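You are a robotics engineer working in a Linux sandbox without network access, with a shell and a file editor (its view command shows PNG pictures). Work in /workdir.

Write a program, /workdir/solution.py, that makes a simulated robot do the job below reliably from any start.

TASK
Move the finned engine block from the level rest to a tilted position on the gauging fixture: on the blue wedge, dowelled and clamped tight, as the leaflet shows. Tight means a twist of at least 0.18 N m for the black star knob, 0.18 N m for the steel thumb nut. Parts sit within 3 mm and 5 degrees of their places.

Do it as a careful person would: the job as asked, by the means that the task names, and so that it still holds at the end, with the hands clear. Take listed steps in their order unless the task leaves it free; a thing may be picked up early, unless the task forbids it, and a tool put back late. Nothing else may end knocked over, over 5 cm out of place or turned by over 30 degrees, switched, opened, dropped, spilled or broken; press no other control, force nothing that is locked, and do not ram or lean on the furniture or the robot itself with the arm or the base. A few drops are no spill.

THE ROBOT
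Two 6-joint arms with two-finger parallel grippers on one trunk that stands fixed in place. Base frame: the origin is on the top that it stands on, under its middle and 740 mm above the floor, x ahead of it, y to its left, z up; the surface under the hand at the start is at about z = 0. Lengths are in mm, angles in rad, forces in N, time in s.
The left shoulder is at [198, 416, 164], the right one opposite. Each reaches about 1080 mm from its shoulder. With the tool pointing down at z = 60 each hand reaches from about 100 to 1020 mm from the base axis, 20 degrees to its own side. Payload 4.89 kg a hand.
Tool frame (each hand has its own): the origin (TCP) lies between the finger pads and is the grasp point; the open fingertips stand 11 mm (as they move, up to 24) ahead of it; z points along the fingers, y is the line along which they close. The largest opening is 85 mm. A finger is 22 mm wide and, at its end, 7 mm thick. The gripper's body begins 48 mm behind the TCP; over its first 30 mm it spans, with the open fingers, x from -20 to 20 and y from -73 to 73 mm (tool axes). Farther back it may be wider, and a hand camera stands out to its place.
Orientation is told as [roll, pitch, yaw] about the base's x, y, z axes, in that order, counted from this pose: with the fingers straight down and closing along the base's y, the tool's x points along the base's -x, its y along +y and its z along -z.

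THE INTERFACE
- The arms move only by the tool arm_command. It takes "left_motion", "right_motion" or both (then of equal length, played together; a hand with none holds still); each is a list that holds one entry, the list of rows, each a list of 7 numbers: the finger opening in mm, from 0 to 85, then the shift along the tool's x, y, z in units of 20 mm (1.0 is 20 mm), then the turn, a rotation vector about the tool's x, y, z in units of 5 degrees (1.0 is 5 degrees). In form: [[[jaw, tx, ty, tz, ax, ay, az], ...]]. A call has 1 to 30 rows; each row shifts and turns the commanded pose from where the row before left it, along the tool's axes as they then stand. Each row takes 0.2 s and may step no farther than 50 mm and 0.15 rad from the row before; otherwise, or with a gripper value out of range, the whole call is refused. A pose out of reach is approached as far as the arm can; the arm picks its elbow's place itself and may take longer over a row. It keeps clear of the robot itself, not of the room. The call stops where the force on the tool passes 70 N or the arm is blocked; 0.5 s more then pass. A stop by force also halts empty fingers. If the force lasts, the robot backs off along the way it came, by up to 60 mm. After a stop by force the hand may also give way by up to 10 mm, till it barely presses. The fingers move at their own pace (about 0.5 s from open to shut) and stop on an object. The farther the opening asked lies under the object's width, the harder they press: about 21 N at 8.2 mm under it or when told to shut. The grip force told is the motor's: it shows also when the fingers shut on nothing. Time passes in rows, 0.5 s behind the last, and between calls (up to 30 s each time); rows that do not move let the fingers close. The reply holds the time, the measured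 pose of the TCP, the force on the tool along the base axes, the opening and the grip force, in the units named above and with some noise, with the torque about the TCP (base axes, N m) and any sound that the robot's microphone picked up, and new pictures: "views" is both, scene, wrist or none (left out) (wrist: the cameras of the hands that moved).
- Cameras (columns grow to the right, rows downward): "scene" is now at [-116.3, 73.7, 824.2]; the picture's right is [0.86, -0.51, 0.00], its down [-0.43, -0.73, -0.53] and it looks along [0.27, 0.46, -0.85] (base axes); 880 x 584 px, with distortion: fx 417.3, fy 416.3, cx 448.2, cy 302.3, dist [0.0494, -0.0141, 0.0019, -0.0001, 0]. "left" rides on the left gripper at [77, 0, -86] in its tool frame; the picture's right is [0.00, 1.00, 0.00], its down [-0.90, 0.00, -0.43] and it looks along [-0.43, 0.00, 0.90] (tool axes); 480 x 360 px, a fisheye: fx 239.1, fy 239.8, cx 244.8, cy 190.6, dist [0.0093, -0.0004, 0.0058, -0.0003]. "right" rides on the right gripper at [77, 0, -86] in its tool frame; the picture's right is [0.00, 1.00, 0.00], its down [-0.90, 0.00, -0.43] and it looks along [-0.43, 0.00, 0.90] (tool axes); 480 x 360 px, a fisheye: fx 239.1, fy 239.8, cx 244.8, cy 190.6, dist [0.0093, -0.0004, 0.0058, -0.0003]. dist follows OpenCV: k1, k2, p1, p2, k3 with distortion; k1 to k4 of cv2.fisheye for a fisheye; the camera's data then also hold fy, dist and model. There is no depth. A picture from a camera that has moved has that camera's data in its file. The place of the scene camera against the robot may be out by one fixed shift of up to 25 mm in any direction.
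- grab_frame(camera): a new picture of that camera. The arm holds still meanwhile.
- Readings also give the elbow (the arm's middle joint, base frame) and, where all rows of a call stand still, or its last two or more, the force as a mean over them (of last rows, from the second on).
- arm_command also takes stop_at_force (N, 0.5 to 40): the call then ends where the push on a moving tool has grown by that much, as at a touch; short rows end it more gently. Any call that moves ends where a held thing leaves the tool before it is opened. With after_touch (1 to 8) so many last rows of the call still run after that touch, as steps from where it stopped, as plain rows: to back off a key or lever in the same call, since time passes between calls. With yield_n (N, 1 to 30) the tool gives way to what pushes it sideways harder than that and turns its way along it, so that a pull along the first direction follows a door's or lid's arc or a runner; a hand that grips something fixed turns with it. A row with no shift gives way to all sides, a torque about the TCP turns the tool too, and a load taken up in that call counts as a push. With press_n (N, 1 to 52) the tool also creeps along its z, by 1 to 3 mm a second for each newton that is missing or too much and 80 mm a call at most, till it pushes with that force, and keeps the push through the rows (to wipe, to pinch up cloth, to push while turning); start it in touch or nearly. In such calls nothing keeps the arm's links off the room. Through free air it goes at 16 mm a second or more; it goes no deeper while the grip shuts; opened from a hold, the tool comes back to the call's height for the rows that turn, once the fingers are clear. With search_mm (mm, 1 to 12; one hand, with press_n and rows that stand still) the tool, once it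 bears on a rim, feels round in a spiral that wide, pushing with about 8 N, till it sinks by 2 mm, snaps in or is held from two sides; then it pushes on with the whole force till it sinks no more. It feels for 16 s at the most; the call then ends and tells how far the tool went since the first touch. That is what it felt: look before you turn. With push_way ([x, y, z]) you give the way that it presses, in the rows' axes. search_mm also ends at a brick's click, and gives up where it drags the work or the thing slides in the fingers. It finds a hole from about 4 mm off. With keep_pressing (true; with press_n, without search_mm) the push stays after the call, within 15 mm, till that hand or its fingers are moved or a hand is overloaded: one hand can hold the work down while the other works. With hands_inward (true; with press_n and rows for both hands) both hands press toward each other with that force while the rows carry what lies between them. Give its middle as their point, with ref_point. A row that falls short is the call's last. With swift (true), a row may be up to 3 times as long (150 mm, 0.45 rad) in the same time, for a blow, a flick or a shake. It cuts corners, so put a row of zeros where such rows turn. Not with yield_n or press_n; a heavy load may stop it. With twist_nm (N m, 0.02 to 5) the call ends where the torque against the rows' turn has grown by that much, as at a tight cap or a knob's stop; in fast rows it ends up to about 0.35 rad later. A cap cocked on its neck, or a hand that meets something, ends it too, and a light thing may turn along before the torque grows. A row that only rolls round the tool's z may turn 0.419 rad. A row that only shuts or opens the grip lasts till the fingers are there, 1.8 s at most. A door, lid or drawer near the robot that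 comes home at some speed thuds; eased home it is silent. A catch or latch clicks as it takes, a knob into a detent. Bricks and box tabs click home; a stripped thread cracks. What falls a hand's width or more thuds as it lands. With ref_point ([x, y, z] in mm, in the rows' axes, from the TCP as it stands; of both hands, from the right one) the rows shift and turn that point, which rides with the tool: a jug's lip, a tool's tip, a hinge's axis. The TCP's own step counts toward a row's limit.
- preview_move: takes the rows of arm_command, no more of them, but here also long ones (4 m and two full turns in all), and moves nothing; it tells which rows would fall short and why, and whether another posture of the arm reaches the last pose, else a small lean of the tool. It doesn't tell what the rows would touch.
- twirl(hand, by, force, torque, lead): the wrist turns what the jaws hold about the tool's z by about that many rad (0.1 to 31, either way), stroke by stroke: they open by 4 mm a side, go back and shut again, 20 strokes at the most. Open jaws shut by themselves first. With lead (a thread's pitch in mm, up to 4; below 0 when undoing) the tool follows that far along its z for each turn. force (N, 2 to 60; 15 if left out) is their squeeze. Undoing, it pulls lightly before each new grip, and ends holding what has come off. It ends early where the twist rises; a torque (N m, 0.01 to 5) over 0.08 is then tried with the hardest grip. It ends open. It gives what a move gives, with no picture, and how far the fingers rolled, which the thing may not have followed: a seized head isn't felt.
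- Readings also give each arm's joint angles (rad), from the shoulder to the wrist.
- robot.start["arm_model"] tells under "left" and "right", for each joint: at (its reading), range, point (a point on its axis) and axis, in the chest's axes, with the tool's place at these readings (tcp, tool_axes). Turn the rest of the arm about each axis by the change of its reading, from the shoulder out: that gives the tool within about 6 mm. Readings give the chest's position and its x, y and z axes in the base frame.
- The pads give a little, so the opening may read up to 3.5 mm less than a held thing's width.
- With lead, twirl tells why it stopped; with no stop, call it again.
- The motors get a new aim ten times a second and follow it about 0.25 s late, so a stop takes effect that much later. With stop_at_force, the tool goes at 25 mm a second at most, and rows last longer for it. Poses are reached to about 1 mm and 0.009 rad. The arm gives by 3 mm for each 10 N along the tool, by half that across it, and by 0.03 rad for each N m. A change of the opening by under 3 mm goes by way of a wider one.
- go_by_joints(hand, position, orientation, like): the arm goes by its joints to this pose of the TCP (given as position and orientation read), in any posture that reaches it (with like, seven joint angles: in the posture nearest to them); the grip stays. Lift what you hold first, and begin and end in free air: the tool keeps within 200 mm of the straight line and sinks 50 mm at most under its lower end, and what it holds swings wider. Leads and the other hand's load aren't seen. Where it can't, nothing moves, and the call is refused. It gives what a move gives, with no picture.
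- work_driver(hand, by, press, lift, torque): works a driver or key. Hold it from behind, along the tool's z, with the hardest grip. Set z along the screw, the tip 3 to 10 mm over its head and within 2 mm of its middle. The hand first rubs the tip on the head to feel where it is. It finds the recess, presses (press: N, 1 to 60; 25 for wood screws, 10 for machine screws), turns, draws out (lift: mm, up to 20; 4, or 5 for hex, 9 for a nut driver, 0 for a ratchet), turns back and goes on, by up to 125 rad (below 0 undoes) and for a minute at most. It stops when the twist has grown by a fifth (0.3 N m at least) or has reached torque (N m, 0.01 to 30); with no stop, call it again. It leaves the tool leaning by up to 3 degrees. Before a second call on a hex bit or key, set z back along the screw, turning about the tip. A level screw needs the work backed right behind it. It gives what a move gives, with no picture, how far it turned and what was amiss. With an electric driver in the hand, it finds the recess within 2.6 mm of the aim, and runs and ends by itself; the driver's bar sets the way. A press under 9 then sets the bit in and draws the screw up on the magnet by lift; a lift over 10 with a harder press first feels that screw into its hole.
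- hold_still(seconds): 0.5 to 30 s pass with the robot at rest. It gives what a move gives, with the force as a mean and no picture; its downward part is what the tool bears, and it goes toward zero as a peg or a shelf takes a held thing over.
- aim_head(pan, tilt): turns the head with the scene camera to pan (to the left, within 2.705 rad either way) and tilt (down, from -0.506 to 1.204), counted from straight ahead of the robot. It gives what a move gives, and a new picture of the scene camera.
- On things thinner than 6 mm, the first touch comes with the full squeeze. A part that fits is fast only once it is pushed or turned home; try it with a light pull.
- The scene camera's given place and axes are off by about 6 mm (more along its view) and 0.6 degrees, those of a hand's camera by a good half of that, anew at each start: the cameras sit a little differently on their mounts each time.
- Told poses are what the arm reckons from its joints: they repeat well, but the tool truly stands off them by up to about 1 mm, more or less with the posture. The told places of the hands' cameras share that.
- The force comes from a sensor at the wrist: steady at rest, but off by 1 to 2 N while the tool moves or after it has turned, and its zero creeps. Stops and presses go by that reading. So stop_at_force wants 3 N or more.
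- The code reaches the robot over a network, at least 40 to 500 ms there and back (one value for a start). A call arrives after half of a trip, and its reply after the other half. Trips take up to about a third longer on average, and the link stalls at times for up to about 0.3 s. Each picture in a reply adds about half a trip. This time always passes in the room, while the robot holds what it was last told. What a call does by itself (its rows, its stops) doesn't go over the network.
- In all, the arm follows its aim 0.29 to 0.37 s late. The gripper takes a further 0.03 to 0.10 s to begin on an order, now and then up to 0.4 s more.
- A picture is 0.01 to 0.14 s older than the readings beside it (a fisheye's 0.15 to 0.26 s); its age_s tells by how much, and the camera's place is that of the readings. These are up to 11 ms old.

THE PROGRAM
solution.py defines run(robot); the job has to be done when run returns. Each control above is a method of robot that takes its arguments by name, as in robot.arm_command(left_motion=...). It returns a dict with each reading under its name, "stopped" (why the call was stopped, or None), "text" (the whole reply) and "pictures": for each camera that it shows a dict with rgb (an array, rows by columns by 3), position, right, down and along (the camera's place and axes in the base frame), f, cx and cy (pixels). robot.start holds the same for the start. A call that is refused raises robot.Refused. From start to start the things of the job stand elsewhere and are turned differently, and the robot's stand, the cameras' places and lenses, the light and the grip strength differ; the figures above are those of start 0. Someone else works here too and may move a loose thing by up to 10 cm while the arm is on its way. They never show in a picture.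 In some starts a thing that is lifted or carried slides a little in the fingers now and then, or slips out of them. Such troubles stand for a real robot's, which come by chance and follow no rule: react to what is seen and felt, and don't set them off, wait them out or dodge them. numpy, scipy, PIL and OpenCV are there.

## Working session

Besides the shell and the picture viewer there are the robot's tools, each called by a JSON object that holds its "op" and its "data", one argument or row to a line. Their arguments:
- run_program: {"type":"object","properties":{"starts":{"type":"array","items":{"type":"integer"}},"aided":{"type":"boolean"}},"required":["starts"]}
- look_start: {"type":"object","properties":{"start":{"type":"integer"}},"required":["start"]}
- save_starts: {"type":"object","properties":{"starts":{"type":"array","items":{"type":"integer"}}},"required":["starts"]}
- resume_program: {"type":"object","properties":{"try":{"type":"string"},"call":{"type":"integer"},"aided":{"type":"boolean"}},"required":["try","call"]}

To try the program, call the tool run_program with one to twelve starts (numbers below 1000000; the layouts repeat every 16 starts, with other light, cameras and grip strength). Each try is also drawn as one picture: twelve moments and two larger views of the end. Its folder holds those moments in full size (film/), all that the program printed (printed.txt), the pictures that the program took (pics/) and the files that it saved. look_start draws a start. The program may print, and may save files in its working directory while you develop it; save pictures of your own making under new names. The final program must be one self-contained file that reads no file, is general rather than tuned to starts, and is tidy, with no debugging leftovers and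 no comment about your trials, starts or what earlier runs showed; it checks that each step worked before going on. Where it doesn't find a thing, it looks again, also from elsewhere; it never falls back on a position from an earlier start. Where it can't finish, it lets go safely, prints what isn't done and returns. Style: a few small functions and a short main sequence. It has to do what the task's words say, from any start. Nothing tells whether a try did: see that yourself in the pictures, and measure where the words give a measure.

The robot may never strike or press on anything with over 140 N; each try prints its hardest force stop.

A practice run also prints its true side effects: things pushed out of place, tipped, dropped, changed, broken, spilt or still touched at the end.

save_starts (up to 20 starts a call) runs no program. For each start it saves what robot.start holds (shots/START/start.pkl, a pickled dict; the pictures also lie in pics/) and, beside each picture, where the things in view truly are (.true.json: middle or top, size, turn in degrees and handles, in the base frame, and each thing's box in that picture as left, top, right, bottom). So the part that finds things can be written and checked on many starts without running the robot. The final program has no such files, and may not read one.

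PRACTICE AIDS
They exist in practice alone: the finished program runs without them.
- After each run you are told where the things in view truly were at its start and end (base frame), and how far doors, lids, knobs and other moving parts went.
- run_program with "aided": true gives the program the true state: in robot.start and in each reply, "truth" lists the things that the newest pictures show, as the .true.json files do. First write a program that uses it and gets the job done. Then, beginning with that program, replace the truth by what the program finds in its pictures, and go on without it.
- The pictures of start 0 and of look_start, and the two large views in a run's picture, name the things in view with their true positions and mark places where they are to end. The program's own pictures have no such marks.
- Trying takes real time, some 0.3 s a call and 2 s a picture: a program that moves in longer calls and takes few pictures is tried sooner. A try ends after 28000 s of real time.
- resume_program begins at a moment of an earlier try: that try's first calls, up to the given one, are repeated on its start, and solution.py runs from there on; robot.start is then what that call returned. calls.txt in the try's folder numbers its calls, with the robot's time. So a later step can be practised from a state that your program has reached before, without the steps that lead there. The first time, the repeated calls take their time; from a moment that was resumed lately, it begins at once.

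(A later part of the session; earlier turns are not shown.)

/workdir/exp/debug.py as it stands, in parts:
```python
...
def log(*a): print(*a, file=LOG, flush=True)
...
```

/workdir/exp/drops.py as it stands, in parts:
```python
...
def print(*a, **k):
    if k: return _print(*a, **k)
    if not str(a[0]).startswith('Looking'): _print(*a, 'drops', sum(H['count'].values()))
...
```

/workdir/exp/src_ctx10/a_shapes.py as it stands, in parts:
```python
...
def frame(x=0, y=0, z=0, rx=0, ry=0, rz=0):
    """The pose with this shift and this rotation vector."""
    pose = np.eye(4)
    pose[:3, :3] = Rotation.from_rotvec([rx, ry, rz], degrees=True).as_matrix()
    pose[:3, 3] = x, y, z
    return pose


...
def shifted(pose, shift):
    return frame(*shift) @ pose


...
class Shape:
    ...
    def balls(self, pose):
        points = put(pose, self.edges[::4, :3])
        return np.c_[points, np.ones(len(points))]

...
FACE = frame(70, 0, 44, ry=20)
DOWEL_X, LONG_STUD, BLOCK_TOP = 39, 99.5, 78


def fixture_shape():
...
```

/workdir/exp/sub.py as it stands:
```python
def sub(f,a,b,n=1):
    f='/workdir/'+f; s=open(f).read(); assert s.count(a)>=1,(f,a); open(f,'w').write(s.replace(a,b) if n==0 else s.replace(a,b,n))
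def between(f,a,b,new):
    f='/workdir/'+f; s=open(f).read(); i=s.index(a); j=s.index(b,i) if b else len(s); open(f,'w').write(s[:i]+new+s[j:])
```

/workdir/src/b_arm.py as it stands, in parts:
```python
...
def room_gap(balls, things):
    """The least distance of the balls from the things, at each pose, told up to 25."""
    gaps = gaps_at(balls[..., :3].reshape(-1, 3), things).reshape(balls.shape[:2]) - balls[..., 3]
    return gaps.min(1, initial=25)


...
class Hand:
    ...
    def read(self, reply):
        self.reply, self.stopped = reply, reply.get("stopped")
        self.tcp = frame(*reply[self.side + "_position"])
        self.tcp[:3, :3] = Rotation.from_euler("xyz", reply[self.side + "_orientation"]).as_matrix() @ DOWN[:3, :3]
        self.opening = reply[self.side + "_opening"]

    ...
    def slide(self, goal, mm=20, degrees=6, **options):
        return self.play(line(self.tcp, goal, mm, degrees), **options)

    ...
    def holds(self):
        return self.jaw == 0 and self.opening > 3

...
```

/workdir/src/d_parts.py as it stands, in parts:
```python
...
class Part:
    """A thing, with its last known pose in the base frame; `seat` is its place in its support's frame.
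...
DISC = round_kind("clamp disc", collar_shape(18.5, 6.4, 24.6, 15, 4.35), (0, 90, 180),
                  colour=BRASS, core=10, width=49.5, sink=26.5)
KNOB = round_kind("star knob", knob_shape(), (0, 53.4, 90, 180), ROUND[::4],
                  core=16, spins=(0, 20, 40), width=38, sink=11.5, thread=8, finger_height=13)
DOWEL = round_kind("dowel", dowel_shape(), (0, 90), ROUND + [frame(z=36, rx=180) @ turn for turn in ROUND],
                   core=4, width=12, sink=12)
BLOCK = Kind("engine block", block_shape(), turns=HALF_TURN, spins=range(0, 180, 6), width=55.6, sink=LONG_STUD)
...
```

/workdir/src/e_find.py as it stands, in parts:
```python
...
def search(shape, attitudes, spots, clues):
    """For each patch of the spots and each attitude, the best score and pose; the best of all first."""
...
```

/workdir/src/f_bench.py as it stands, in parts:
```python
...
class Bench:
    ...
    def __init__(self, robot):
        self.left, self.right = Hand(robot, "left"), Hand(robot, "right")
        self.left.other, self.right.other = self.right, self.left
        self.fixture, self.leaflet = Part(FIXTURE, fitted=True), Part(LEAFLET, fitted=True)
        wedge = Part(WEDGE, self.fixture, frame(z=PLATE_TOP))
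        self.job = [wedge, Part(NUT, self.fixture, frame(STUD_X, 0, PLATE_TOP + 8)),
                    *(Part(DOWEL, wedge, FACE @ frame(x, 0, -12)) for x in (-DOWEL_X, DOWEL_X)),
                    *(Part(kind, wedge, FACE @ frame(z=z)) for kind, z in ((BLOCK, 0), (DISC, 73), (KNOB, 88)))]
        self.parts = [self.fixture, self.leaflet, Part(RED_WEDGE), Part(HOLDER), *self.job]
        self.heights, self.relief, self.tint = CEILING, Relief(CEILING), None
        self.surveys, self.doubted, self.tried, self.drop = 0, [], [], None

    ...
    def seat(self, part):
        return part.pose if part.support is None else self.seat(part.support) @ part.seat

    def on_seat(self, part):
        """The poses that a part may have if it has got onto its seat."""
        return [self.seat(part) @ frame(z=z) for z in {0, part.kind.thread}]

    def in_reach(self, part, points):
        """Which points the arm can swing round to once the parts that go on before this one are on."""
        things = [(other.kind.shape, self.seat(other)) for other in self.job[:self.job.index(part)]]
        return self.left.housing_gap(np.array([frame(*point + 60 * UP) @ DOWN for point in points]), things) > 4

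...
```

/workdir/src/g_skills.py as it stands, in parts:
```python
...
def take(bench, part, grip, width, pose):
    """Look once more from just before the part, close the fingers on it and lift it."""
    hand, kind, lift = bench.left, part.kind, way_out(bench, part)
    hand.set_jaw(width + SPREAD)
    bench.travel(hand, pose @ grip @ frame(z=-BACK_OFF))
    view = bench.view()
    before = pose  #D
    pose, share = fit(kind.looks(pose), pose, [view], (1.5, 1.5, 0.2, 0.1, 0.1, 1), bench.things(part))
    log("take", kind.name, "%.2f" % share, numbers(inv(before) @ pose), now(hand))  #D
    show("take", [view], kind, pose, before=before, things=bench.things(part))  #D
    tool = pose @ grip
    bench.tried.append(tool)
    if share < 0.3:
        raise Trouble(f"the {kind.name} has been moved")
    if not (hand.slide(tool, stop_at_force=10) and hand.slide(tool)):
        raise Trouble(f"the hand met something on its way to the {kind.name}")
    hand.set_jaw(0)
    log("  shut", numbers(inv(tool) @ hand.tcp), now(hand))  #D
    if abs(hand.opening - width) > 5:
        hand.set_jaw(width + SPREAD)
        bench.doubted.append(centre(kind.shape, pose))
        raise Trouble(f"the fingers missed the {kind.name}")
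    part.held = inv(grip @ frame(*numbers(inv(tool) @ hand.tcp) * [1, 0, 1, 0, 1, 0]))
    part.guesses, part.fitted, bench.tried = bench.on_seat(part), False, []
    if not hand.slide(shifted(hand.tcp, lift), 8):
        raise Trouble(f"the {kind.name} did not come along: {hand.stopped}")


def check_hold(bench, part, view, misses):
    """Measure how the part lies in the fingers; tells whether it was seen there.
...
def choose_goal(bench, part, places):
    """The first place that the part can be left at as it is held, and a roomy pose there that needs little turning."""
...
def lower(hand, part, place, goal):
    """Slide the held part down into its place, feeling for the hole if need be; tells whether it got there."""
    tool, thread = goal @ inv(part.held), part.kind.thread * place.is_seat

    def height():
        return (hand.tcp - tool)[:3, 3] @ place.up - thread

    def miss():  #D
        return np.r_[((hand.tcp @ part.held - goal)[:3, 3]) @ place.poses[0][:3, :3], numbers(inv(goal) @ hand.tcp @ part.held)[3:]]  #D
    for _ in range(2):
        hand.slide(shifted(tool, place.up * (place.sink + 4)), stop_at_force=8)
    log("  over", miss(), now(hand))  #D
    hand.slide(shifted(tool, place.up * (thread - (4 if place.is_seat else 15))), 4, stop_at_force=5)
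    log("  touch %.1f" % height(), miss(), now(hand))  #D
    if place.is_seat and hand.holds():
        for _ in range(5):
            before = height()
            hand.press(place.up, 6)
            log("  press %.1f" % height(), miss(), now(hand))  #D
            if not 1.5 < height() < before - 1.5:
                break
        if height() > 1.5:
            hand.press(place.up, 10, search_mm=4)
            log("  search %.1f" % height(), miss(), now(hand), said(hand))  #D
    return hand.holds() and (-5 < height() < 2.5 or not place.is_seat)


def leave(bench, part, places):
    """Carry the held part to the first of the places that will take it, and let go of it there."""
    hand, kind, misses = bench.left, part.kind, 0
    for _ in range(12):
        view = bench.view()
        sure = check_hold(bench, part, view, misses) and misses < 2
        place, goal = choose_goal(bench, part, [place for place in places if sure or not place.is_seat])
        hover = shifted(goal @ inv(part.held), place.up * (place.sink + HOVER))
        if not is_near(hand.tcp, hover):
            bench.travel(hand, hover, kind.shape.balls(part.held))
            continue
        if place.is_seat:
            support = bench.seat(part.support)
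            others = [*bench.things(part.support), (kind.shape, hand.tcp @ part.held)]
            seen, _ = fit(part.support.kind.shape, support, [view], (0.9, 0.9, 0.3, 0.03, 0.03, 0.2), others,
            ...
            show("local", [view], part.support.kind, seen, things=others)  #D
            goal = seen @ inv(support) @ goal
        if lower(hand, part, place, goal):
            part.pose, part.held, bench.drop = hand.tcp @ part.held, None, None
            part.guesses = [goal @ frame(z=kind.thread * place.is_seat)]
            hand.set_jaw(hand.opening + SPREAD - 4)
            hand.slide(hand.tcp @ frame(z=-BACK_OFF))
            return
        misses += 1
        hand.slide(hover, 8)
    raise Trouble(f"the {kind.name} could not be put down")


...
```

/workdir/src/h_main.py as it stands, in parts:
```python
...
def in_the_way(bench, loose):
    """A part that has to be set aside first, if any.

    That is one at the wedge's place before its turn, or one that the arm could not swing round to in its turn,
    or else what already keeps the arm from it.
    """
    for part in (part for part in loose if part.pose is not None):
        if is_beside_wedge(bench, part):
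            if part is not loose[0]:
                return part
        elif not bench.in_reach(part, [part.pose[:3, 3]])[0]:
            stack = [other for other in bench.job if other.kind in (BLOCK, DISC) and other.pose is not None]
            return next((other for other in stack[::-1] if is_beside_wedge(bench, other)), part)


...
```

View /workdir/pics/m.png

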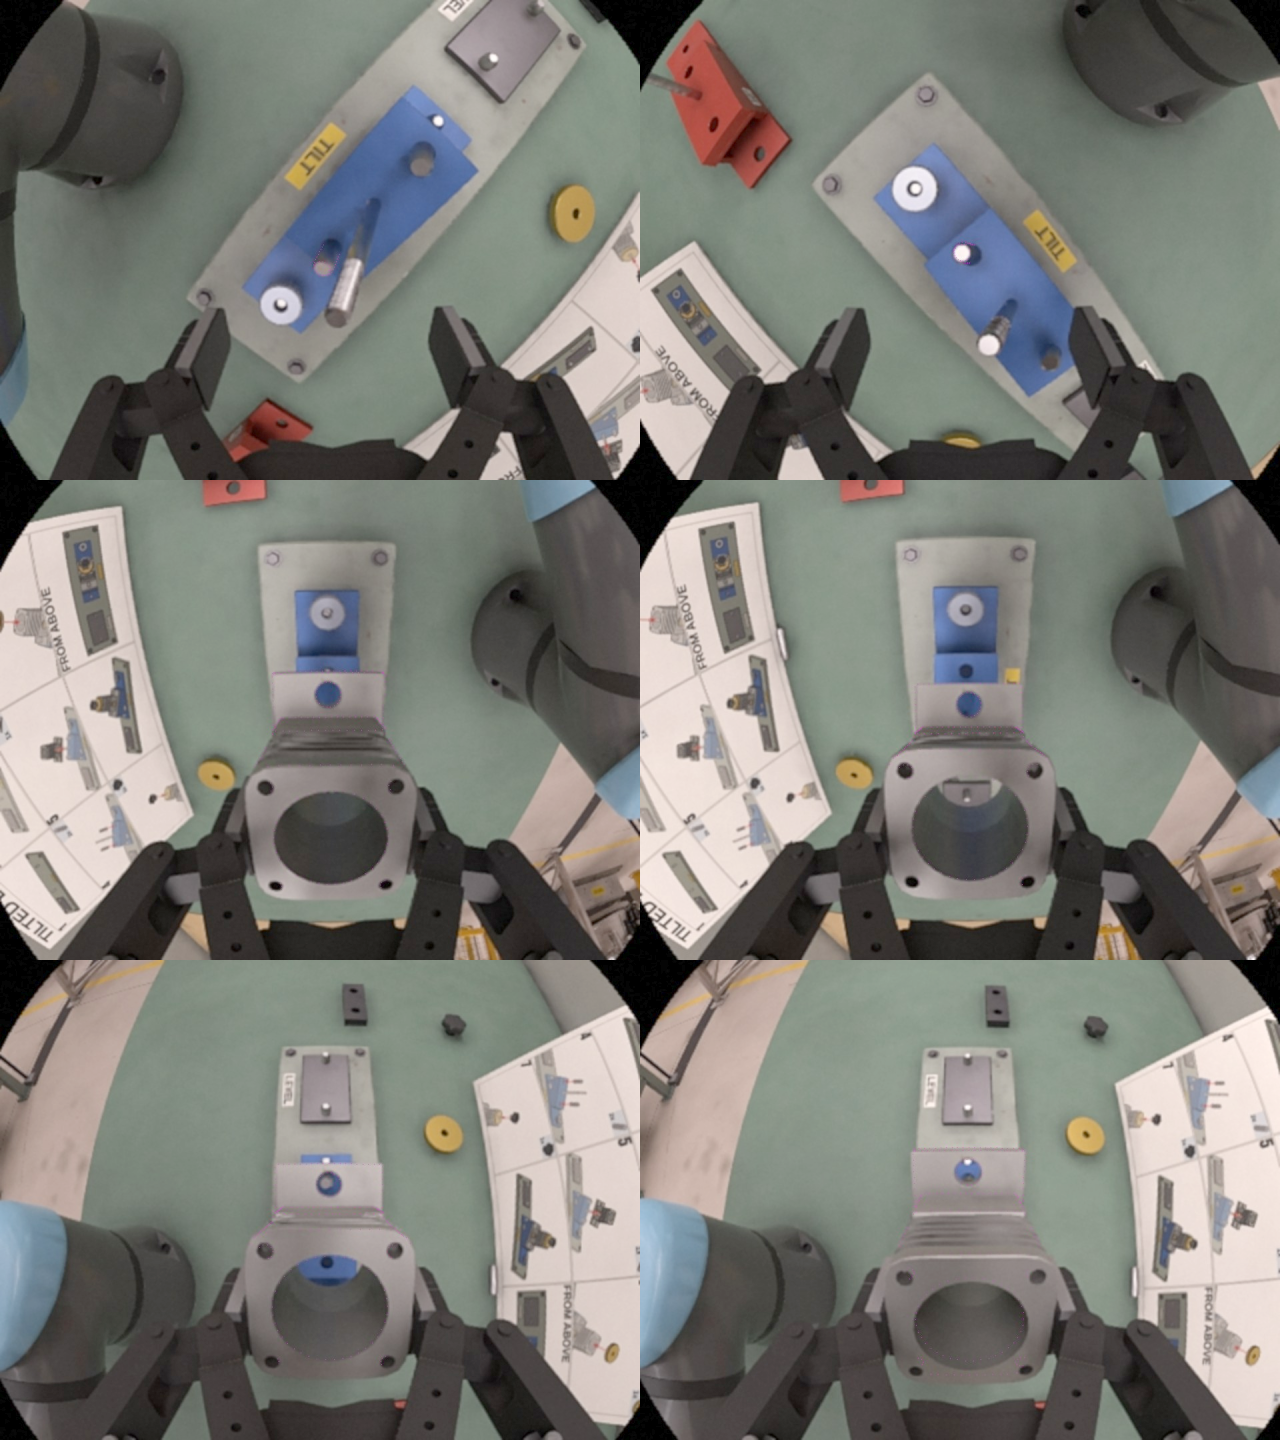

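```bash
cd /workdir && cat > exp/blk.py <<'E'
import re,glob,sys,numpy as np
def arr(s): return np.array([float(x) for x in s.split()])
for f in sorted(glob.glob('/workdir/runs/0[4-9]*/log.txt'))+sorted(glob.glob('/workdir/runs/03[89]*/log.txt')):
    L=open(f).read().splitlines(); D=[];cur=None;out=[];last=None
    for l in L:
        if l.startswith('inspect'):
            m=re.search(r'inspect (.*?) (\d\.\d\d) \[(.*?)\] seat \[(.*?)\]',l); last=(float(m.group(2)),arr(m.group(4)))
        if l.startswith('FITTED dowel'): D.append('%.2f(%4.1f,%4.1f)'%(last[0],*last[1][:2]))
        if l.startswith('FITTED engine'): out.append('B(%4.1f,%4.1f)'%tuple(last[1][:2]))
        if l.startswith('FITTED blue'): D.append('W(%4.1f,%4.1f)'%tuple(last[1][:2]))
        if l.startswith('grip'): cur='block' in l
        if cur and l.startswith('  local'): loc=arr(re.search(r'\[(.*?)\]',l).group(1))
        if cur and l.startswith('  over'): ov=arr(re.search(r'\[(.*?)\]',l).group(1))
        if cur and l.startswith('  touch') and ov[2]>90:
            t=arr(re.search(r'\[(.*?)\]',l).group(1)); out.append('L(%4.1f,%4.1f) o(%4.1f,%4.1f) t(%4.1f,%4.1f) z%.1f'%(*loc[:2],*ov[:2],*t[:3]))
    if out: print(f.split('/')[-2].replace('_start','/').ljust(7),*D,*out)
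E
python3 exp/blk.py
```

```text
040/10  W(-0.2, 0.5) 0.72( 1.1, 0.4) 0.69( 0.2, 0.9) L(-0.0, 0.7) o(-0.0, 0.2) t(-0.3, 0.3) z0.3 B( 0.6, 1.4)
040/11  W(-0.7, 0.4) 0.73( 0.6, 0.8) 0.69( 0.1, 1.6) L(-0.1, 0.2) o(-0.6, 0.6) t( 0.0, 0.6) z0.5 B( 0.5, 0.1)
040/12  W(-0.1, 0.2) 0.69( 0.7, 0.7) 0.80( 0.2, 0.6) L( 0.1, 0.4) o( 0.6, 0.5) t(-0.3,-0.1) z0.5 B( 0.9, 0.4)
040/13  W( 0.3,-0.4) 0.55( 1.8,-0.5) 0.62( 1.3,-1.5) L( 0.8,-1.3) o( 0.2, 0.0) t(-0.3, 1.0) z0.0 B( 1.2,-1.1)
040/14  W( 0.0,-0.5) 0.61( 1.1, 0.2) 0.58( 0.8, 0.5) L( 0.2,-0.6) o(-0.1, 0.4) t( 0.2,-0.2) z0.5 B( 0.7,-0.5)
040/15  W(-0.5,-0.5) 0.82( 0.1, 0.3) 0.73( 0.9,-0.7) L(-0.6,-0.7) o(-0.2,-0.0) t(-0.1,-0.1) z0.4 B( 0.2,-1.4)
040/3   W( 0.1, 0.5) 0.83( 1.4, 0.9) 0.71( 0.7, 1.0) L( 0.3, 0.6) o(-0.2, 0.4) t(-0.4, 0.4) z1.3 B( 1.1, 1.3)
040/5   W(-0.5,-0.1) 0.70( 0.1, 0.1) 0.84(-0.1, 0.5) L(-0.3,-0.0) o( 0.1, 0.7) t(-0.6,-0.3) z0.9 B( 0.1, 0.4)
040/6   W(-0.8,-0.6) 0.82( 0.4,-0.4) 0.81( 1.8, 0.6) L(-0.0,-0.8) o(-0.0, 0.8) t(-0.6,-1.2) z23.9 B( 0.4, 0.2)
040/7   W(-0.6,-0.2) 0.83( 1.1, 0.1) 0.67( 0.4, 0.5) L( 0.3,-0.3) o( 0.2,-0.3) t( 0.3, 0.3) z0.7 B( 0.3,-0.1)
043/17  W(-0.7,-0.1) 0.81( 0.2, 0.5) 0.73(-0.4,-0.9) L( 0.0,-0.6) o(-0.2, 0.1) t( 0.1,-0.3) z-0.4 B( 0.6,-1.0)
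043/19  W(-0.2,-0.2) 0.61( 1.7, 0.1) 0.74( 1.3, 0.4) L( 0.6, 0.4) o( 0.1,-0.1) t(-0.5,-0.0) z0.4 B( 0.8, 0.5)
043/20  W(-0.1, 0.3) 0.69( 1.2, 0.2) 0.84( 0.4,-0.3) L(-0.3, 0.2) o(-0.9, 0.2) t(-0.1, 0.6) z0.9 B( 0.2, 0.4)
043/21  W(-0.3, 0.2) 0.70( 0.9, 0.3) 0.77( 0.3, 0.5) L( 0.1, 0.2) o( 0.7,-0.1) t( 0.9, 0.2) z90.6 L(-0.2, 0.2) o(-0.8,-0.1) t(-0.6,-0.3) z92.5
043/24  W(-0.3,-0.5) 0.70( 0.8,-0.5) 0.58( 1.7, 0.3) L( 0.3,-0.9) o( 1.0,-0.2) t(-0.0, 0.5) z0.6 B(-0.1,-0.2)
043/25  W(-0.5,-0.0) 0.82(-0.1, 0.7) 0.84(-0.3, 0.1) L(-0.2, 0.1) o(-0.1,-0.1) t(-0.6,-0.5) z0.0 B( 0.2,-0.6)
043/26  W( 0.1,-0.3) 0.68( 1.5, 0.6) 0.56( 0.6, 0.7) L( 0.6, 0.3) o( 0.1,-0.1) t(-0.7,-0.6) z0.1 B( 0.2, 0.2)
043/28  W(-0.8,-0.3) 0.80( 0.2, 0.1) 0.63(-0.2, 0.1) L(-0.1,-0.3) o(-0.3, 0.1) t(-0.5, 1.4) z0.7 B( 0.2, 0.4)
043/31  W( 0.3,-0.4) 0.64( 1.6, 0.9) 0.88( 0.7,-0.4) L( 0.1,-0.1) o(-0.5,-1.2) t(-0.1, 0.3) z82.6 L( 0.2,-0.1) o( 0.3, 1.0) t(-0.5, 0.8) z1.9 B( 1.1,-1.1)
044/18  W(-0.6, 0.3) 0.74( 0.9, 0.9) 0.57(-0.3, 0.5) L(-0.2,-0.2) o( 0.5,-0.3) t( 0.3, 0.1) z-0.0 B( 0.5, 0.2)
045/101 W( 0.1, 0.2) 0.81( 2.0, 1.2) 0.71( 1.1, 1.0) L( 0.1, 0.4) o( 0.0, 1.0) t(-0.7, 0.0) z0.7 B( 1.0, 0.6)
045/102 W(-0.5,-0.3) 0.77( 1.1, 0.5) 0.79( 0.6, 0.8) L(-0.2,-0.4) o( 0.0,-0.2) t( 0.1, 0.9) z0.3 B( 0.5, 0.3)
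045/103 W(-0.5,-0.8) 0.88( 1.1,-0.5) 0.82( 0.6,-0.9) L(-0.3,-0.7) o( 0.3,-0.1) t(-1.2, 1.1) z-0.4 B( 0.5,-0.0)
045/104 W( 0.0, 0.7) 0.61( 2.1, 1.1) 0.67( 1.9, 1.3) L( 0.2, 0.8) o(-0.6,-0.2) t( 0.5, 0.7) z0.6 B( 1.0, 1.5)
045/105 W( 0.3,-0.3) 0.82( 2.0,-0.1) 0.78( 2.2,-0.1) L( 0.6,-0.3) o(-0.6,-0.1) t( 0.1, 1.3) z0.3 B( 1.2, 0.5)
045/106 W(-0.1, 0.3) 0.64( 2.4, 0.6) 0.82( 0.8,-0.1) L( 0.7,-0.1) o( 0.1,-0.1) t(-1.2,-0.0) z23.8 L( 0.4, 0.1) o( 0.1, 1.0) t(-0.2, 0.8) z22.6 L( 0.3,-0.1) o(-0.3, 0.3) t(-0.9,-0.3) z0.2 B( 1.3, 0.1)
045/107 W(-0.5,-0.2) 0.75( 1.5,-0.5) 0.70( 0.7,-0.5) L( 0.3,-0.6) o( 0.1, 0.9) t(-1.5, 0.7) z-0.2 B( 0.7,-0.1)
045/108 W(-0.5, 0.3) 0.85( 1.5, 0.5) 0.79( 0.6, 0.9) L( 0.0, 0.4) o( 0.3,-0.1) t(-0.5, 1.3) z0.2 B( 0.5, 1.1)
045/111 W(-0.4,-0.4) 0.76( 1.2, 0.6) 0.86(-0.1, 0.4) L(-0.6,-0.0) o( 0.1, 0.2) t(-0.1, 0.1) z1.1 B( 0.3,-0.0)
045/96  W(-0.2, 0.0) 0.70( 1.3, 0.8) 0.64( 0.5, 1.0) L( 0.2,-0.1) o( 0.2,-0.5) t(-0.8, 0.2) z0.3 B( 0.7,-0.2)
045/97  W( 0.1,-0.3) 0.65( 1.1,-0.5) 0.68( 0.5, 0.1) L(-0.0,-0.9) o( 0.5, 0.5) t(-0.5, 1.2) z0.7 B( 1.2, 0.2)
045/99  W(-0.3,-0.5) 0.68( 0.6,-0.3) 0.55( 0.4,-0.3) L( 0.1,-0.4) o(-0.2, 0.3) t(-0.1, 1.4) z0.4 B( 0.6,-0.7)
038/0   W(-0.7,-0.3) 0.69( 1.1,-0.1) 0.88( 0.3, 0.8) L(-0.1,-0.2) o( 0.0, 0.4) t(-0.1,-0.2) z-0.3 B(-0.1,-0.4)
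038/1   W(-0.2, 0.5) 0.75( 1.0, 0.3) 0.73( 1.1, 0.5) L( 0.3,-0.8) o(-0.1, 0.2) t(-0.4, 2.0) z0.9 B( 0.3, 0.5)
038/10  W(-0.2, 0.4) 0.67( 0.5, 1.2) 0.67( 2.3, 1.8) L( 0.1, 0.7) o(-0.6,-0.3) t(-0.4,-0.6) z3.0 B( 0.6,-0.4)
038/4   W( 0.4,-0.2) 0.79( 1.7, 0.7) 0.82( 1.1, 0.1) L( 0.7,-0.2) o( 0.2, 1.1) t(-1.2,-1.0) z0.5 B( 1.1,-1.4)
```

```bash
cd /workdir && cat > exp/srch.py <<'E'
import re,glob,collections
C=collections.Counter()
for f in sorted(glob.glob('/workdir/runs/0[4-9]*/log.txt'))+sorted(glob.glob('/workdir/runs/03[89]*/log.txt')):
    L=open(f).read().splitlines(); seq=[]
    for i,l in enumerate(L):
        if l.startswith('grip'): cur=re.search(r'grip (.*?) (seat|rest)',l).group(1)
        if l.startswith('  touch') and i+1<len(L) and L[i+1].startswith('  press'):
            j=i+1
            while L[j].startswith(('  press','  search')): j+=1
            h=[(x.split()[0][0],float(x.split()[1])) for x in L[i:j]]
            C[cur]+=1
            if h[0][1]>1.5: print(f.split('/')[-2].replace('_start','/').ljust(8),cur.ljust(13),' '.join('%s%.1f'%x for x in h),'|',re.search(r'\[(.*?)\]',L[i]).group(1).split()[:2],'->',re.search(r'\[(.*?)\]',L[j-1]).group(1).split()[:2],L[j][:30])
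print(C)
E
python3 exp/srch.py
```

```text
040/10   blue wedge    t18.5 p17.6 s12.3 | ['0.23', '0.61'] -> ['1.29', '-1.48']   hold [0.79 0.74 0.72 0.7  0.
040/10   clamp disc    t2.2 p-0.5 | ['0.11', '0.08'] -> ['-0.', '0.36']   travel left 9 [297.49 474.52
040/11   clamp disc    t3.5 p0.5 | ['-0.24', '0.35'] -> ['0.06', '-0.3']   travel left 9 [297.7  475.  
040/12   blue wedge    t19.4 p19.1 s13.3 | ['0.04', '0.13'] -> ['1.23', '1.29']   hold [0.73 0.74 0.67 0.71 0.
040/12   blue wedge    t18.5 p17.7 s-0.5 | ['0.02', '0.73'] -> ['1.1', '3.96']   travel left 15 [305.16 497.3
040/13   star knob     t3.2 p1.1 | ['0.23', '0.64'] -> ['0.09', '0.13']   travel left 11 [295.76 464.4
040/15   clamp disc    t12.2 p8.2 s0.0 | ['-0.06', '-0.51'] -> ['-0.44', '-0.48']   travel left 9 [284.42  63.63
040/3    blue wedge    t19.2 p17.4 s9.2 | ['0.3', '-1.54'] -> ['-0.29', '-6.37']   hold [0.73 0.73 0.7  0.65 0.
040/3    blue wedge    t18.9 p13.6 s-0.4 | ['-0.12', '1.39'] -> ['0.41', '-0.16']   travel left 16 [304.23 496.8
040/5    star knob     t2.5 p1.4 | ['0.15', '0.44'] -> ['-0.01', '-0.05']   travel left 11 [296.9  464.8
040/6    dowel         t9.0 p3.6 s-3.1 | ['0.13', '-0.29'] -> ['1.9', '0.47']   travel left 3 [258.03 427.92
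040/6    engine block  t23.9 p18.5 s0.2 | ['-0.63', '-1.2'] -> ['-1.74', '1.43']   travel left 15 [255.3  497.1
040/7    star knob     t1.8 p0.6 | ['0.08', '0.47'] -> ['0.05', '0.46']   travel left 11 [297.45 465.0
040/8    blue wedge    t3.0 p2.1 s1.7 | ['0.3', '0.47'] -> ['0.47', '-2.57']   travel left 16 [303.2  496.8
040/8    dowel         t10.7 p10.5 s6.1 | ['-0.43', '0.58'] -> ['0.89', '-0.44']   hold [0.35 0.29 0.5  0.23 0.
040/9    thumb nut     t3.8 p0.2 | ['0.2', '0.16'] -> ['-0.1', '0.3']   travel left 3 [284.99 400.64
040/9    dowel         t10.2 p4.7 s-4.4 | ['0.26', '-0.02'] -> ['0.43', '0.28']   travel left 3 [309.17 429.78
043/17   star knob     t3.7 p0.2 | ['0.02', '0.88'] -> ['0.44', '0.21']   travel left 11 [296.54 465.3
043/18   blue wedge    t33.3 p33.1 s27.1 | ['4.03', '0.22'] -> ['10.37', '-1.89']   hold [ 0.5   0.41  0.06  0.0
043/18   blue wedge    t32.3 p32.2 s25.9 | ['5.95', '-0.6'] -> ['11.56', '-1.1']   hold [0.47 0.48 0.18 0.04 0.
043/18   thumb nut     t3.7 p-0.2 | ['-0.02', '0.2'] -> ['0.46', '-0.37']   travel left 3 [285.21 399.61
043/19   thumb nut     t2.6 p-0.3 | ['-0.37', '0.22'] -> ['-0.36', '0.14']   travel left 2 [285.45 400.24
043/20   clamp disc    t2.6 p0.3 | ['0.11', '-0.32'] -> ['-0.12', '-0.12']   travel left 8 [302.21 462.8 
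043/21   engine block  t90.5 p90.4 s85.4 | ['0.86', '0.22'] -> ['3.42', '-3.28']   hold [0.23 0.18 0.21 0.15 0.
043/21   engine block  t92.5 p92.4 s87.1 | ['-0.62', '-0.34'] -> ['3.83', '-2.33']   hold [0.19 0.13 0.17 0.2  0.
043/24   thumb nut     t1.8 p-0.3 | ['-0.56', '0.2'] -> ['-0.56', '-0.09']   travel left 2 [285.01 400.79
043/24   clamp disc    t3.3 p2.8 s-1.0 | ['-0.33', '1.02'] -> ['-0.29', '-0.7']   travel left 11 [299.93 463.4
043/25   clamp disc    t3.2 p0.0 | ['-0.48', '0.04'] -> ['-0.01', '0.16']   travel left 8 [301.62 463.04
043/26   dowel         t12.8 p9.7 p7.2 p4.6 p2.6 p2.7 s0.0 | ['-0.2', '0.32'] -> ['-0.9', '-1.26']   travel left 2 [284.18 418.87
043/31   engine block  t82.6 p82.6 s36.9 | ['-0.13', '0.31'] -> ['0.74', '0.16']   hold [0.24 0.18 0.12 0.1  0.
043/31   engine block  t1.9 p1.5 s1.0 | ['-0.46', '0.75'] -> ['-0.72', '-4.48']   travel left 8 [282.1   76.53
044/19   dowel         t2.4 p2.3 s2.1 | ['-0.46', '0.72'] -> ['-0.19', '-0.69']   travel left 15 [284.4  525.4
045/102  thumb nut     t2.3 p2.2 s-2.9 | ['-0.18', '0.93'] -> ['1.65', '0.91']   travel left 3 [248.47 386.29
045/102  clamp disc    t2.3 p0.1 | ['-0.39', '-0.23'] -> ['-0.07', '-0.41']   travel left 10 [246.68 451.3
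045/103  blue wedge    t4.0 p3.5 s3.7 | ['0.94', '-0.72'] -> ['1.37', '-2.14']   hold [0.71 0.67 0.16 0.08 0.
045/103  blue wedge    t3.9 p3.5 s3.4 | ['0.06', '0.53'] -> ['0.28', '-0.27']   hold [0.62 0.55 0.29 0.12 0.
045/104  blue wedge    t19.9 p19.7 s0.9 | ['-0.01', '-0.45'] -> ['0.57', '0.01']   travel left 16 [305.74 496.9
045/104  thumb nut     t3.9 p1.1 | ['-0.31', '-0.13'] -> ['-0.38', '-0.68']   travel left 3 [284.62 400.41
045/105  blue wedge    t3.7 p3.1 s3.8 | ['0.26', '-0.85'] -> ['0.03', '-2.66']   hold [0.67 0.64 0.07 0.13 0.
045/105  blue wedge    t3.5 p2.0 p2.0 s1.8 | ['0.27', '1.02'] -> ['0.87', '0.81']   travel left 15 [304.41 495.9
045/106  engine block  t23.8 p23.4 s17.3 | ['-1.18', '-0.01'] -> ['5.34', '-0.02']   hold [0.17 0.2  0.03 0.64 0.
045/106  engine block  t22.6 p22.0 s14.6 | ['-0.19', '0.85'] -> ['2.52', '1.52']   hold [0.2  0.17 0.43 0.3  0.
045/107  clamp disc    t2.3 p-0.2 | ['0.13', '0.88'] -> ['0.07', '0.88']   travel left 9 [297.27 474.82
045/108  clamp disc    t1.6 p1.3 | ['0.04', '0.77'] -> ['0.02', '0.75']   travel left 9 [297.92 474.47
045/111  star knob     t2.8 p0.8 | ['-0.43', '0.18'] -> ['-0.39', '0.11']   travel left 3 [284.96  53.23
045/97   thumb nut     t2.2 p3.0 s-0.3 | ['-0.52', '-1.05'] -> ['0.', '-1.06']   travel left 2 [285.51 399.31
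045/97   dowel         t9.4 p7.6 p5.4 p2.5 p0.7 | ['-0.54', '0.23'] -> ['-0.43', '0.26']   travel left 10 [296.81 439.4
045/97   clamp disc    t24.9 p22.3 p17.6 p14.4 p11.6 p8.0 s0.3 | ['-0.18', '0.42'] -> ['0.28', '-1.05']   travel left 11 [300.33 462.5
038/0    dowel         t9.5 p6.1 s-4.5 | ['-0.03', '0.32'] -> ['-0.83', '0.53']   travel left 3 [309.06 430.64
038/0    clamp disc    t2.9 p-0.1 | ['0.26', '-0.15'] -> ['0.18', '0.7']   travel left 9 [297.03 474.43
038/1    thumb nut     t3.9 p1.1 | ['0.04', '-0.37'] -> ['-0.47', '-0.2']   travel left 1 [285.2  400.26
038/1    clamp disc    t2.8 p0.4 | ['-0.25', '0.31'] -> ['-0.98', '0.61']   travel left 9 [297.14 474.85
038/10   blue wedge    t19.2 p18.7 s0.0 | ['-0.2', '0.26'] -> ['1.31', '1.42']   travel left 15 [304.9  497.2
038/10   thumb nut     t3.1 p2.5 s-0.4 | ['-0.32', '-0.07'] -> ['0.75', '-1.31']   travel left 2 [285.29 399.6 
038/10   engine block  t3.0 p3.0 s2.3 | ['-0.37', '-0.59'] -> ['-1.74', '-2.06']   travel left 20 [303.12 497.3
038/3    thumb nut     t4.9 p0.6 | ['-0.68', '-0.37'] -> ['-0.18', '-0.7']   travel left 3 [284.58 400.18
038/4    clamp disc    t3.5 p1.1 | ['0.24', '-0.91'] -> ['0.21', '-0.43']   travel left 9 [295.85 474.18
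038/4    star knob     t2.3 p0.7 | ['-0.02', '-0.15'] -> ['-0.08', '-0.43']   travel left 11 [296.61 465.1
038/6    dowel         t9.4 p5.1 s-2.9 | ['0.4', '0.07'] -> ['0.03', '0.08']   travel left 3 [257.86 429.15
Counter({'dowel': 88, 'blue wedge': 53, 'thumb nut': 46, 'engine block': 40, 'star knob': 38, 'clamp disc': 35})
```

```bash
cd /workdir && grep -h "proof" runs/045_*/log.txt | cut -c1-130 | head -40; grep -n "tighten\|stroke\|proof" runs/045_start105/log.txt | cut -c1-150 | sed -n '14,24p'; grep "FITTED\|TROUBLE" runs/045_start102/log.txt | cut -c1-60; grep -B3 "TROUBLE" runs/045_start102/log.txt | cut -c1-160
```

```text
  proof 0.00 -0.00 [0.35 0.45] c196 t382 r748 F[ 0.2  1.3 -0.2] jaw 40.4  
  proof -0.00 0.02 [0.3  0.1  0.33 0.38] c418 t787 r1237 F[-0.2 -0.4 -0.1] jaw 48.8  
  proof 0.01 -0.01 [0.25 0.27 0.38] c271 t576 r929 F[-1.2  0.5  0.7] jaw 39.6  
  proof -0.01 0.00 [0.48] c533 t1103 r1494 F[ 0.  -0.4  0.9] jaw 48.8  
  proof 0.00 0.01 [ 0.05 -0.01  0.23  0.36] c337 t653 r1087 F[ 0.4  0.6 -0.1] jaw 40.3  
  proof -0.00 0.01 [0.2  0.18 0.23 0.29 0.37] c554 t1046 r1541 F[ 0.  -0.6 -0.6] jaw 49.7  
  proof -0.01 -0.01 [0.18 0.33 0.36] c202 t473 r801 F[ 0.  -0.1 -0.5] jaw 40.0  
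  proof 0.01 -0.00 [0.32 0.35 0.24 0.39] c508 t1123 r1517 F[ 0.1 -0.2  0.3] jaw 49.1  
  proof 0.01 0.04 [0.19 0.14 0.13 0.05 0.06 0.1  0.25 0.28 0.28 0.23 0.19 0.2 ] c215 t472 r830 F[-0.1  0.4 -0.4] jaw 40.0  
  proof 0.02 0.01 [0.2  0.15 0.12 0.09 0.08 0.01 0.15 0.3  0.27 0.26 0.25 0.2 ] c235 t497 r863 F[ 0.4  0.5 -0.3] jaw 40.0  
  proof -0.02 0.02 [0.19 0.3  0.43] c519 t1078 r1504 F[-0.1  0.   0. ] jaw 48.8  
  proof 0.00 0.00 [ 0.29  0.27  0.23  0.21  0.17  0.13  0.07 -0.02  0.05  0.3   0.35  0.31] c182 t420 r744 F[ 0.5  0.6 -0.7] jaw 4
  proof -0.01 0.00 [0.23 0.27 0.25 0.34 0.36] c473 t1068 r1501 F[ 0.8  0.7 -0.3] jaw 48.8  
  proof 0.01 -0.01 [0.54] c201 t427 r758 F[-1.  -0.6  1.1] jaw 40.3  
  proof -0.00 -0.01 [0.23 0.45] c415 t842 r1251 F[0.1 0.2 0.4] jaw 49.6  
  proof 0.01 -0.01 [0.21 0.17 0.13 0.07 0.21 0.35 0.46] c153 t376 r686 F[ 0.4  0.6 -0.6] jaw 40.3  
  proof -0.00 -0.01 [0.4] c419 t953 r1337 F[-0.4  0.1  0.9] jaw 48.8  
  proof -0.01 -0.01 [0.28 0.31 0.4 ] c189 t384 r725 F[-0.2  0.6 -0.3] jaw 40.0  
  proof 0.01 -0.00 [0.16 0.29 0.28 0.34 0.36 0.42] c409 t808 r1246 F[0.2 0.7 0.4] jaw 49.1  
  proof -0.00 -0.00 [0.28 0.23 0.14 0.11 0.31 0.38] c175 t384 r669 F[-0.4  0.   0.4] jaw 40.5  
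  proof 0.00 0.01 [0.37] c386 t810 r1170 F[ 0.  -0.5 -0.5] jaw 49.6  
  proof 0.02 0.01 [0.14 0.18 0.2  0.31 0.38] c175 t413 r729 F[0.3 0.5 0.2] jaw 39.6  
  proof 0.00 0.01 [0.36] c425 t954 r1341 F[ 0.2 -0.1  0.2] jaw 49.6  
  proof 0.02 0.01 [0.04 0.18 0.13 0.32 0.36 0.42] c177 t386 r712 F[-0.3 -0.1  0.3] jaw 40.3  
  proof -0.01 -0.00 [0.19 0.26 0.39] c391 t817 r1228 F[-0.1  0.2 -0.2] jaw 49.6  
121:  stroke -0.01 [-0.28  0.2   0.58 -0.18  0.3  -0.08] c196 t442 r789 F[-0.2  0.2  0.2] jaw 40.4  
122:  stroke 0.00 [-0.05  0.66 -0.22 -0.18  0.3  -0.08] c197 t447 r795 F[ 0.3 -0.1  0.1] jaw 40.4  
123:  stroke 0.04 [-5.38  5.91  0.29 -0.27  0.36 82.26] c198 t450 r798 F[ 0.   0.4 -0.4] jaw 29.2 stopped in row 8 (right hand): the torque grew by th
124:  proof 0.01 0.04 [0.19 0.14 0.13 0.05 0.06 0.1  0.25 0.28 0.28 0.23 0.19 0.2 ] c215 t472 r830 F[-0.1  0.4 -0.4] jaw 40.0  
125:  proof 0.02 0.01 [0.2  0.15 0.12 0.09 0.08 0.01 0.15 0.3  0.27 0.26 0.25 0.2 ] c235 t497 r863 F[ 0.4  0.5 -0.3] jaw 40.0  
261:tighten star knob left 0 160 170 0
266:  stroke -0.01 [-0.4  -0.   -0.03  0.23  0.24 -0.32] c499 t1002 r1413 F[0. 0. 0.] jaw 49.7  
267:  stroke 0.04 [ 0.34  0.27  0.1   0.01  0.02 -0.24] c500 t1008 r1418 F[ 0.2  0.2 -0.1] jaw 49.1  
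268:  stroke -0.01 [ 0.43  0.09 -0.43 -0.06  0.15 -0.14] c501 t1013 r1424 F[ 0.5 -0.4  0. ] jaw 49.1  
269:  stroke -0.01 [-0.15  0.3  -0.26  0.15  0.14 -0.2 ] c502 t1018 r1431 F[ 0.  -0.4  0.3] jaw 49.7  
270:  stroke 0.00 [-0.43 -0.44  0.35  0.15  0.42 -0.23] c503 t1024 r1436 F[ 0.2  0.  -0.1] jaw 49.1  
TROUBLE the fingers missed the clamp disc c81 t180 r450 F[-0
FITTED blue wedge c190 t380 r707 F[-0.2  0.8 -0.1] jaw 85.2 
FITTED thumb nut c288 t608 r955 F[ 2.3  0.1 -0.5] jaw 84.8  
FITTED dowel c319 t661 r1017 F[ 0.1  0.5 -0.5] jaw 85.2  
FITTED dowel c350 t714 r1074 F[ 1.5  0.  -0.2] jaw 85.2  
FITTED engine block c431 t866 r1244 F[ 0.5  1.3 -0.9] jaw 85
FITTED clamp disc c462 t921 r1301 F[ 0.7 -0.1 -0.5] jaw 85.2
FITTED star knob c549 t1131 r1517 F[ 0.7  0.5 -1.1] jaw 85.2
  travel left 8 [ 75.5  764.95  78.44  -0.    -0.   103.5 ]
take clamp disc 0.92 [ 0.03 -0.16 -0.01 -0.   -0.    0.03] c77 t172 r441 F[ 0.7  0.  -0.2] jaw 65.2  
  shut [ 0.44 -0.46  0.33 -0.46 -0.17 -0.07] c80 t178 r446 F[-0.9 -0.1  0.9] jaw 0.0  
TROUBLE the fingers missed the clamp disc c81 t180 r450 F[-0.7 -0.1  0.8] jaw 65.6   
```

```bash
cd /workdir && export OMP_NUM_THREADS=1 && python3 - <<'E'
exec(open('exp/sub.py').read())
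a,f,g,h='src/a_shapes.py','src/f_bench.py','src/g_skills.py','src/h_main.py'
sub(a,'''DOWEL_X, LONG_STUD, BLOCK_TOP = 39, 99.5, 78
''','''DOWEL_X, LONG_STUD, BLOCK_TOP = 39, 99.5, 78
DOWEL_LEAN = 1  # Loose in their holes, the dowels' tips hang this far downhill.
''')
sub(f,'''                    *(Part(kind, wedge, FACE @ frame(z=z)) for kind, z in ((BLOCK, 0), (DISC, 73), (KNOB, 88)))]''',
'''                    Part(BLOCK, wedge, FACE @ frame(DOWEL_LEAN)),
                    Part(DISC, wedge, FACE @ frame(z=73)), Part(KNOB, wedge, FACE @ frame(z=88))]''')
sub(f,'''    def in_reach(self, part, points):
        """Which points the arm can swing round to once the parts that go on before this one are on."""
        things = [(other.kind.shape, self.seat(other)) for other in self.job[:self.job.index(part)]]
''','''    def before(self, part):
        """The parts that go on before this one."""
        return self.job[:self.job.index(part)]

    def unsettle(self, part):
        """A dowel next to a held part may come along as that is lifted, so it has to be looked at again."""
        held = [(part.kind.shape, self.left.tcp @ part.held)]
        for other in self.job:
            if other.kind is DOWEL and other.fitted:
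                other.fitted = room_gap(DOWEL.shape.balls(other.pose)[None], held)[0] > 8

    def in_reach(self, part, points):
        """Which points the arm can swing round to once the parts that go on before this one are on."""
        things = [(other.kind.shape, self.seat(other)) for other in self.before(part)]
''')
sub(g,'''    part.guesses, part.fitted, bench.tried = bench.on_seat(part), False, []
''','''    part.guesses, bench.tried = bench.on_seat(part), []
    bench.unsettle(part)
''')
sub(g,'''        hand.slide(shifted(tool, place.up * (place.sink + 4)), stop_at_force=8)''','''        hand.slide(shifted(tool, place.up * min(place.sink + 4, 31)), stop_at_force=8)''')
sub(g,'''        sure = check_hold(bench, part, view, misses) and misses < 2
        place, goal = choose_goal(bench, part, [place for place in places if sure or not place.is_seat])''',
'''        seen = check_hold(bench, part, view, misses)
        may_seat = seen and misses < 2 and all(other.fitted for other in bench.before(part))
        place, goal = choose_goal(bench, part, [place for place in places if may_seat or not place.is_seat])''')
sub(g,'''        misses += 1
        hand.slide(hover, 8)''','''        misses += 1
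        bench.unsettle(part)
        hand.slide(hover, 8)''')
sub(h,'''            if part is not loose[0]:
                return part''','''            if part.kind is not loose[0].kind:
                return part''')
E
grep -n "fitted" src/*.py | grep -v '#D' | cut -c1-170; sed -n '/^def leave/,/^def pushes/p' src/g_skills.py | grep -v '#D'
```

```text
src/c_fit.py:125:    make it look a little wider or narrower than it is. With `calibrate`, the camera's mount is fitted too.
src/d_parts.py:79:    fitted: bool = False
src/f_bench.py:14:        self.fixture, self.leaflet = Part(FIXTURE, fitted=True), Part(LEAFLET, fitted=True)
src/f_bench.py:44:            if other.kind is DOWEL and other.fitted:
src/f_bench.py:45:                other.fitted = room_gap(DOWEL.shape.balls(other.pose)[None], held)[0] > 8
src/f_bench.py:133:        return [part for part in (self.fixture, self.job[0]) if part.fitted]
src/f_bench.py:181:        """Find the things that are not yet fitted: where they were, else anywhere, the plainest first."""
src/f_bench.py:188:        loose = sorted((part for part in self.parts if not part.fitted), key=lambda part: PLAINEST.index(part.kind))
src/g_skills.py:200:        may_seat = seen and misses < 2 and all(other.fitted for other in bench.before(part))
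src/h_main.py:42:        part.fitted = True
src/h_main.py:69:        loose = [part for part in bench.job if not part.fitted]
src/h_main.py:100:        undone = ", ".join(part.kind.name for part in bench.job if not part.fitted)
def leave(bench, part, places):
    """Carry the held part to the first of the places that will take it, and let go of it there."""
    hand, kind, misses = bench.left, part.kind, 0
    for _ in range(12):
        view = bench.view()
        seen = check_hold(bench, part, view, misses)
        may_seat = seen and misses < 2 and all(other.fitted for other in bench.before(part))
        place, goal = choose_goal(bench, part, [place for place in places if may_seat or not place.is_seat])
        hover = shifted(goal @ inv(part.held), place.up * (place.sink + HOVER))
        if not is_near(hand.tcp, hover):
            bench.travel(hand, hover, kind.shape.balls(part.held))
            continue
        if place.is_seat:
            support = bench.seat(part.support)
            others = [*bench.things(part.support), (kind.shape, hand.tcp @ part.held)]
            seen, _ = fit(part.support.kind.shape, support, [view], (0.9, 0.9, 0.3, 0.03, 0.03, 0.2), others,
                          frame(*goal[:3, 3]), (3, 2, 1.5))
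            goal = seen @ inv(support) @ goal
        if lower(hand, part, place, goal):
            part.pose, part.held, bench.drop = hand.tcp @ part.held, None, None
            part.guesses = [goal @ frame(z=kind.thread * place.is_seat)]
            hand.set_jaw(hand.opening + SPREAD - 4)
            hand.slide(hand.tcp @ frame(z=-BACK_OFF))
            return
        misses += 1
        bench.unsettle(part)
        hand.slide(hover, 8)
    raise Trouble(f"the {kind.name} could not be put down")


def pushes(bench, hand, part):
```

```bash
cd /workdir && export OMP_NUM_THREADS=1 && python3 - <<'E'
exec(open('exp/sub.py').read())
a,f,g,h='src/a_shapes.py','src/f_bench.py','src/g_skills.py','src/h_main.py'
between(f,'    def unsettle','    def in_reach','''    def unsettle(self, part):
        """A dowel may come along when the block is lifted off it, so it then has to be looked at again."""
        if part.kind is BLOCK and self.left.holds():
            block = [(BLOCK.shape, self.left.tcp @ part.held)]
            for dowel in (other for other in self.job if other.kind is DOWEL and other.fitted):
                dowel.fitted = room_gap(DOWEL.shape.balls(dowel.pose)[None], block)[0] > 8

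''')
sub(g,'''    part.guesses, bench.tried = bench.on_seat(part), []
''','''    part.guesses, part.fitted, bench.tried = bench.on_seat(part), False, []
''')
sub(g,'''        seen = check_hold(bench, part, view, misses)
        may_seat = seen and misses''','''        sure = check_hold(bench, part, view, misses)
        may_seat = sure and misses''')
E
cat > exp/jam.py <<'E'

# practice harness: the block's first try at its seat is aimed 4.5 mm off
_lower, J = lower, []
def lower(hand, part, place, goal):
    if part.kind is BLOCK and place.is_seat and not J:
        J.append(1); way = [(-4.5, 0), (0, 4.5), (4.5, 0), (-3.5, -3.5)][int(hand.robot.start['pictures']['scene']['rgb'].sum()) % 4]
        log('JAM', way); goal = place.poses[0] @ frame(*way) @ inv(place.poses[0]) @ goal
    return _lower(hand, part, place, goal)
E
./build.sh; python3 -u exp/dry.py 2 2>&1 | cut -c1-300; ./build.sh exp/jam.py
```

```text
1794 solution.py
The thumb nut is tight: it takes 0.40 N m.
The star knob is tight: it takes 0.40 N m.
2 24s robot 440s disc>R(480,880) 12.0/12.0/0 wedge 10.6/11.9/28 nut 11.7/9.0/10 [r o6 f105 s150] dowel 11.7/10.7/10 dowel 11.7/10.4/10 block 11.5/11.7/10 disc 12.0/8.3/0 knob 11.9/11.6/0 [l o0 f160 s170]
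1802 solution.py
```

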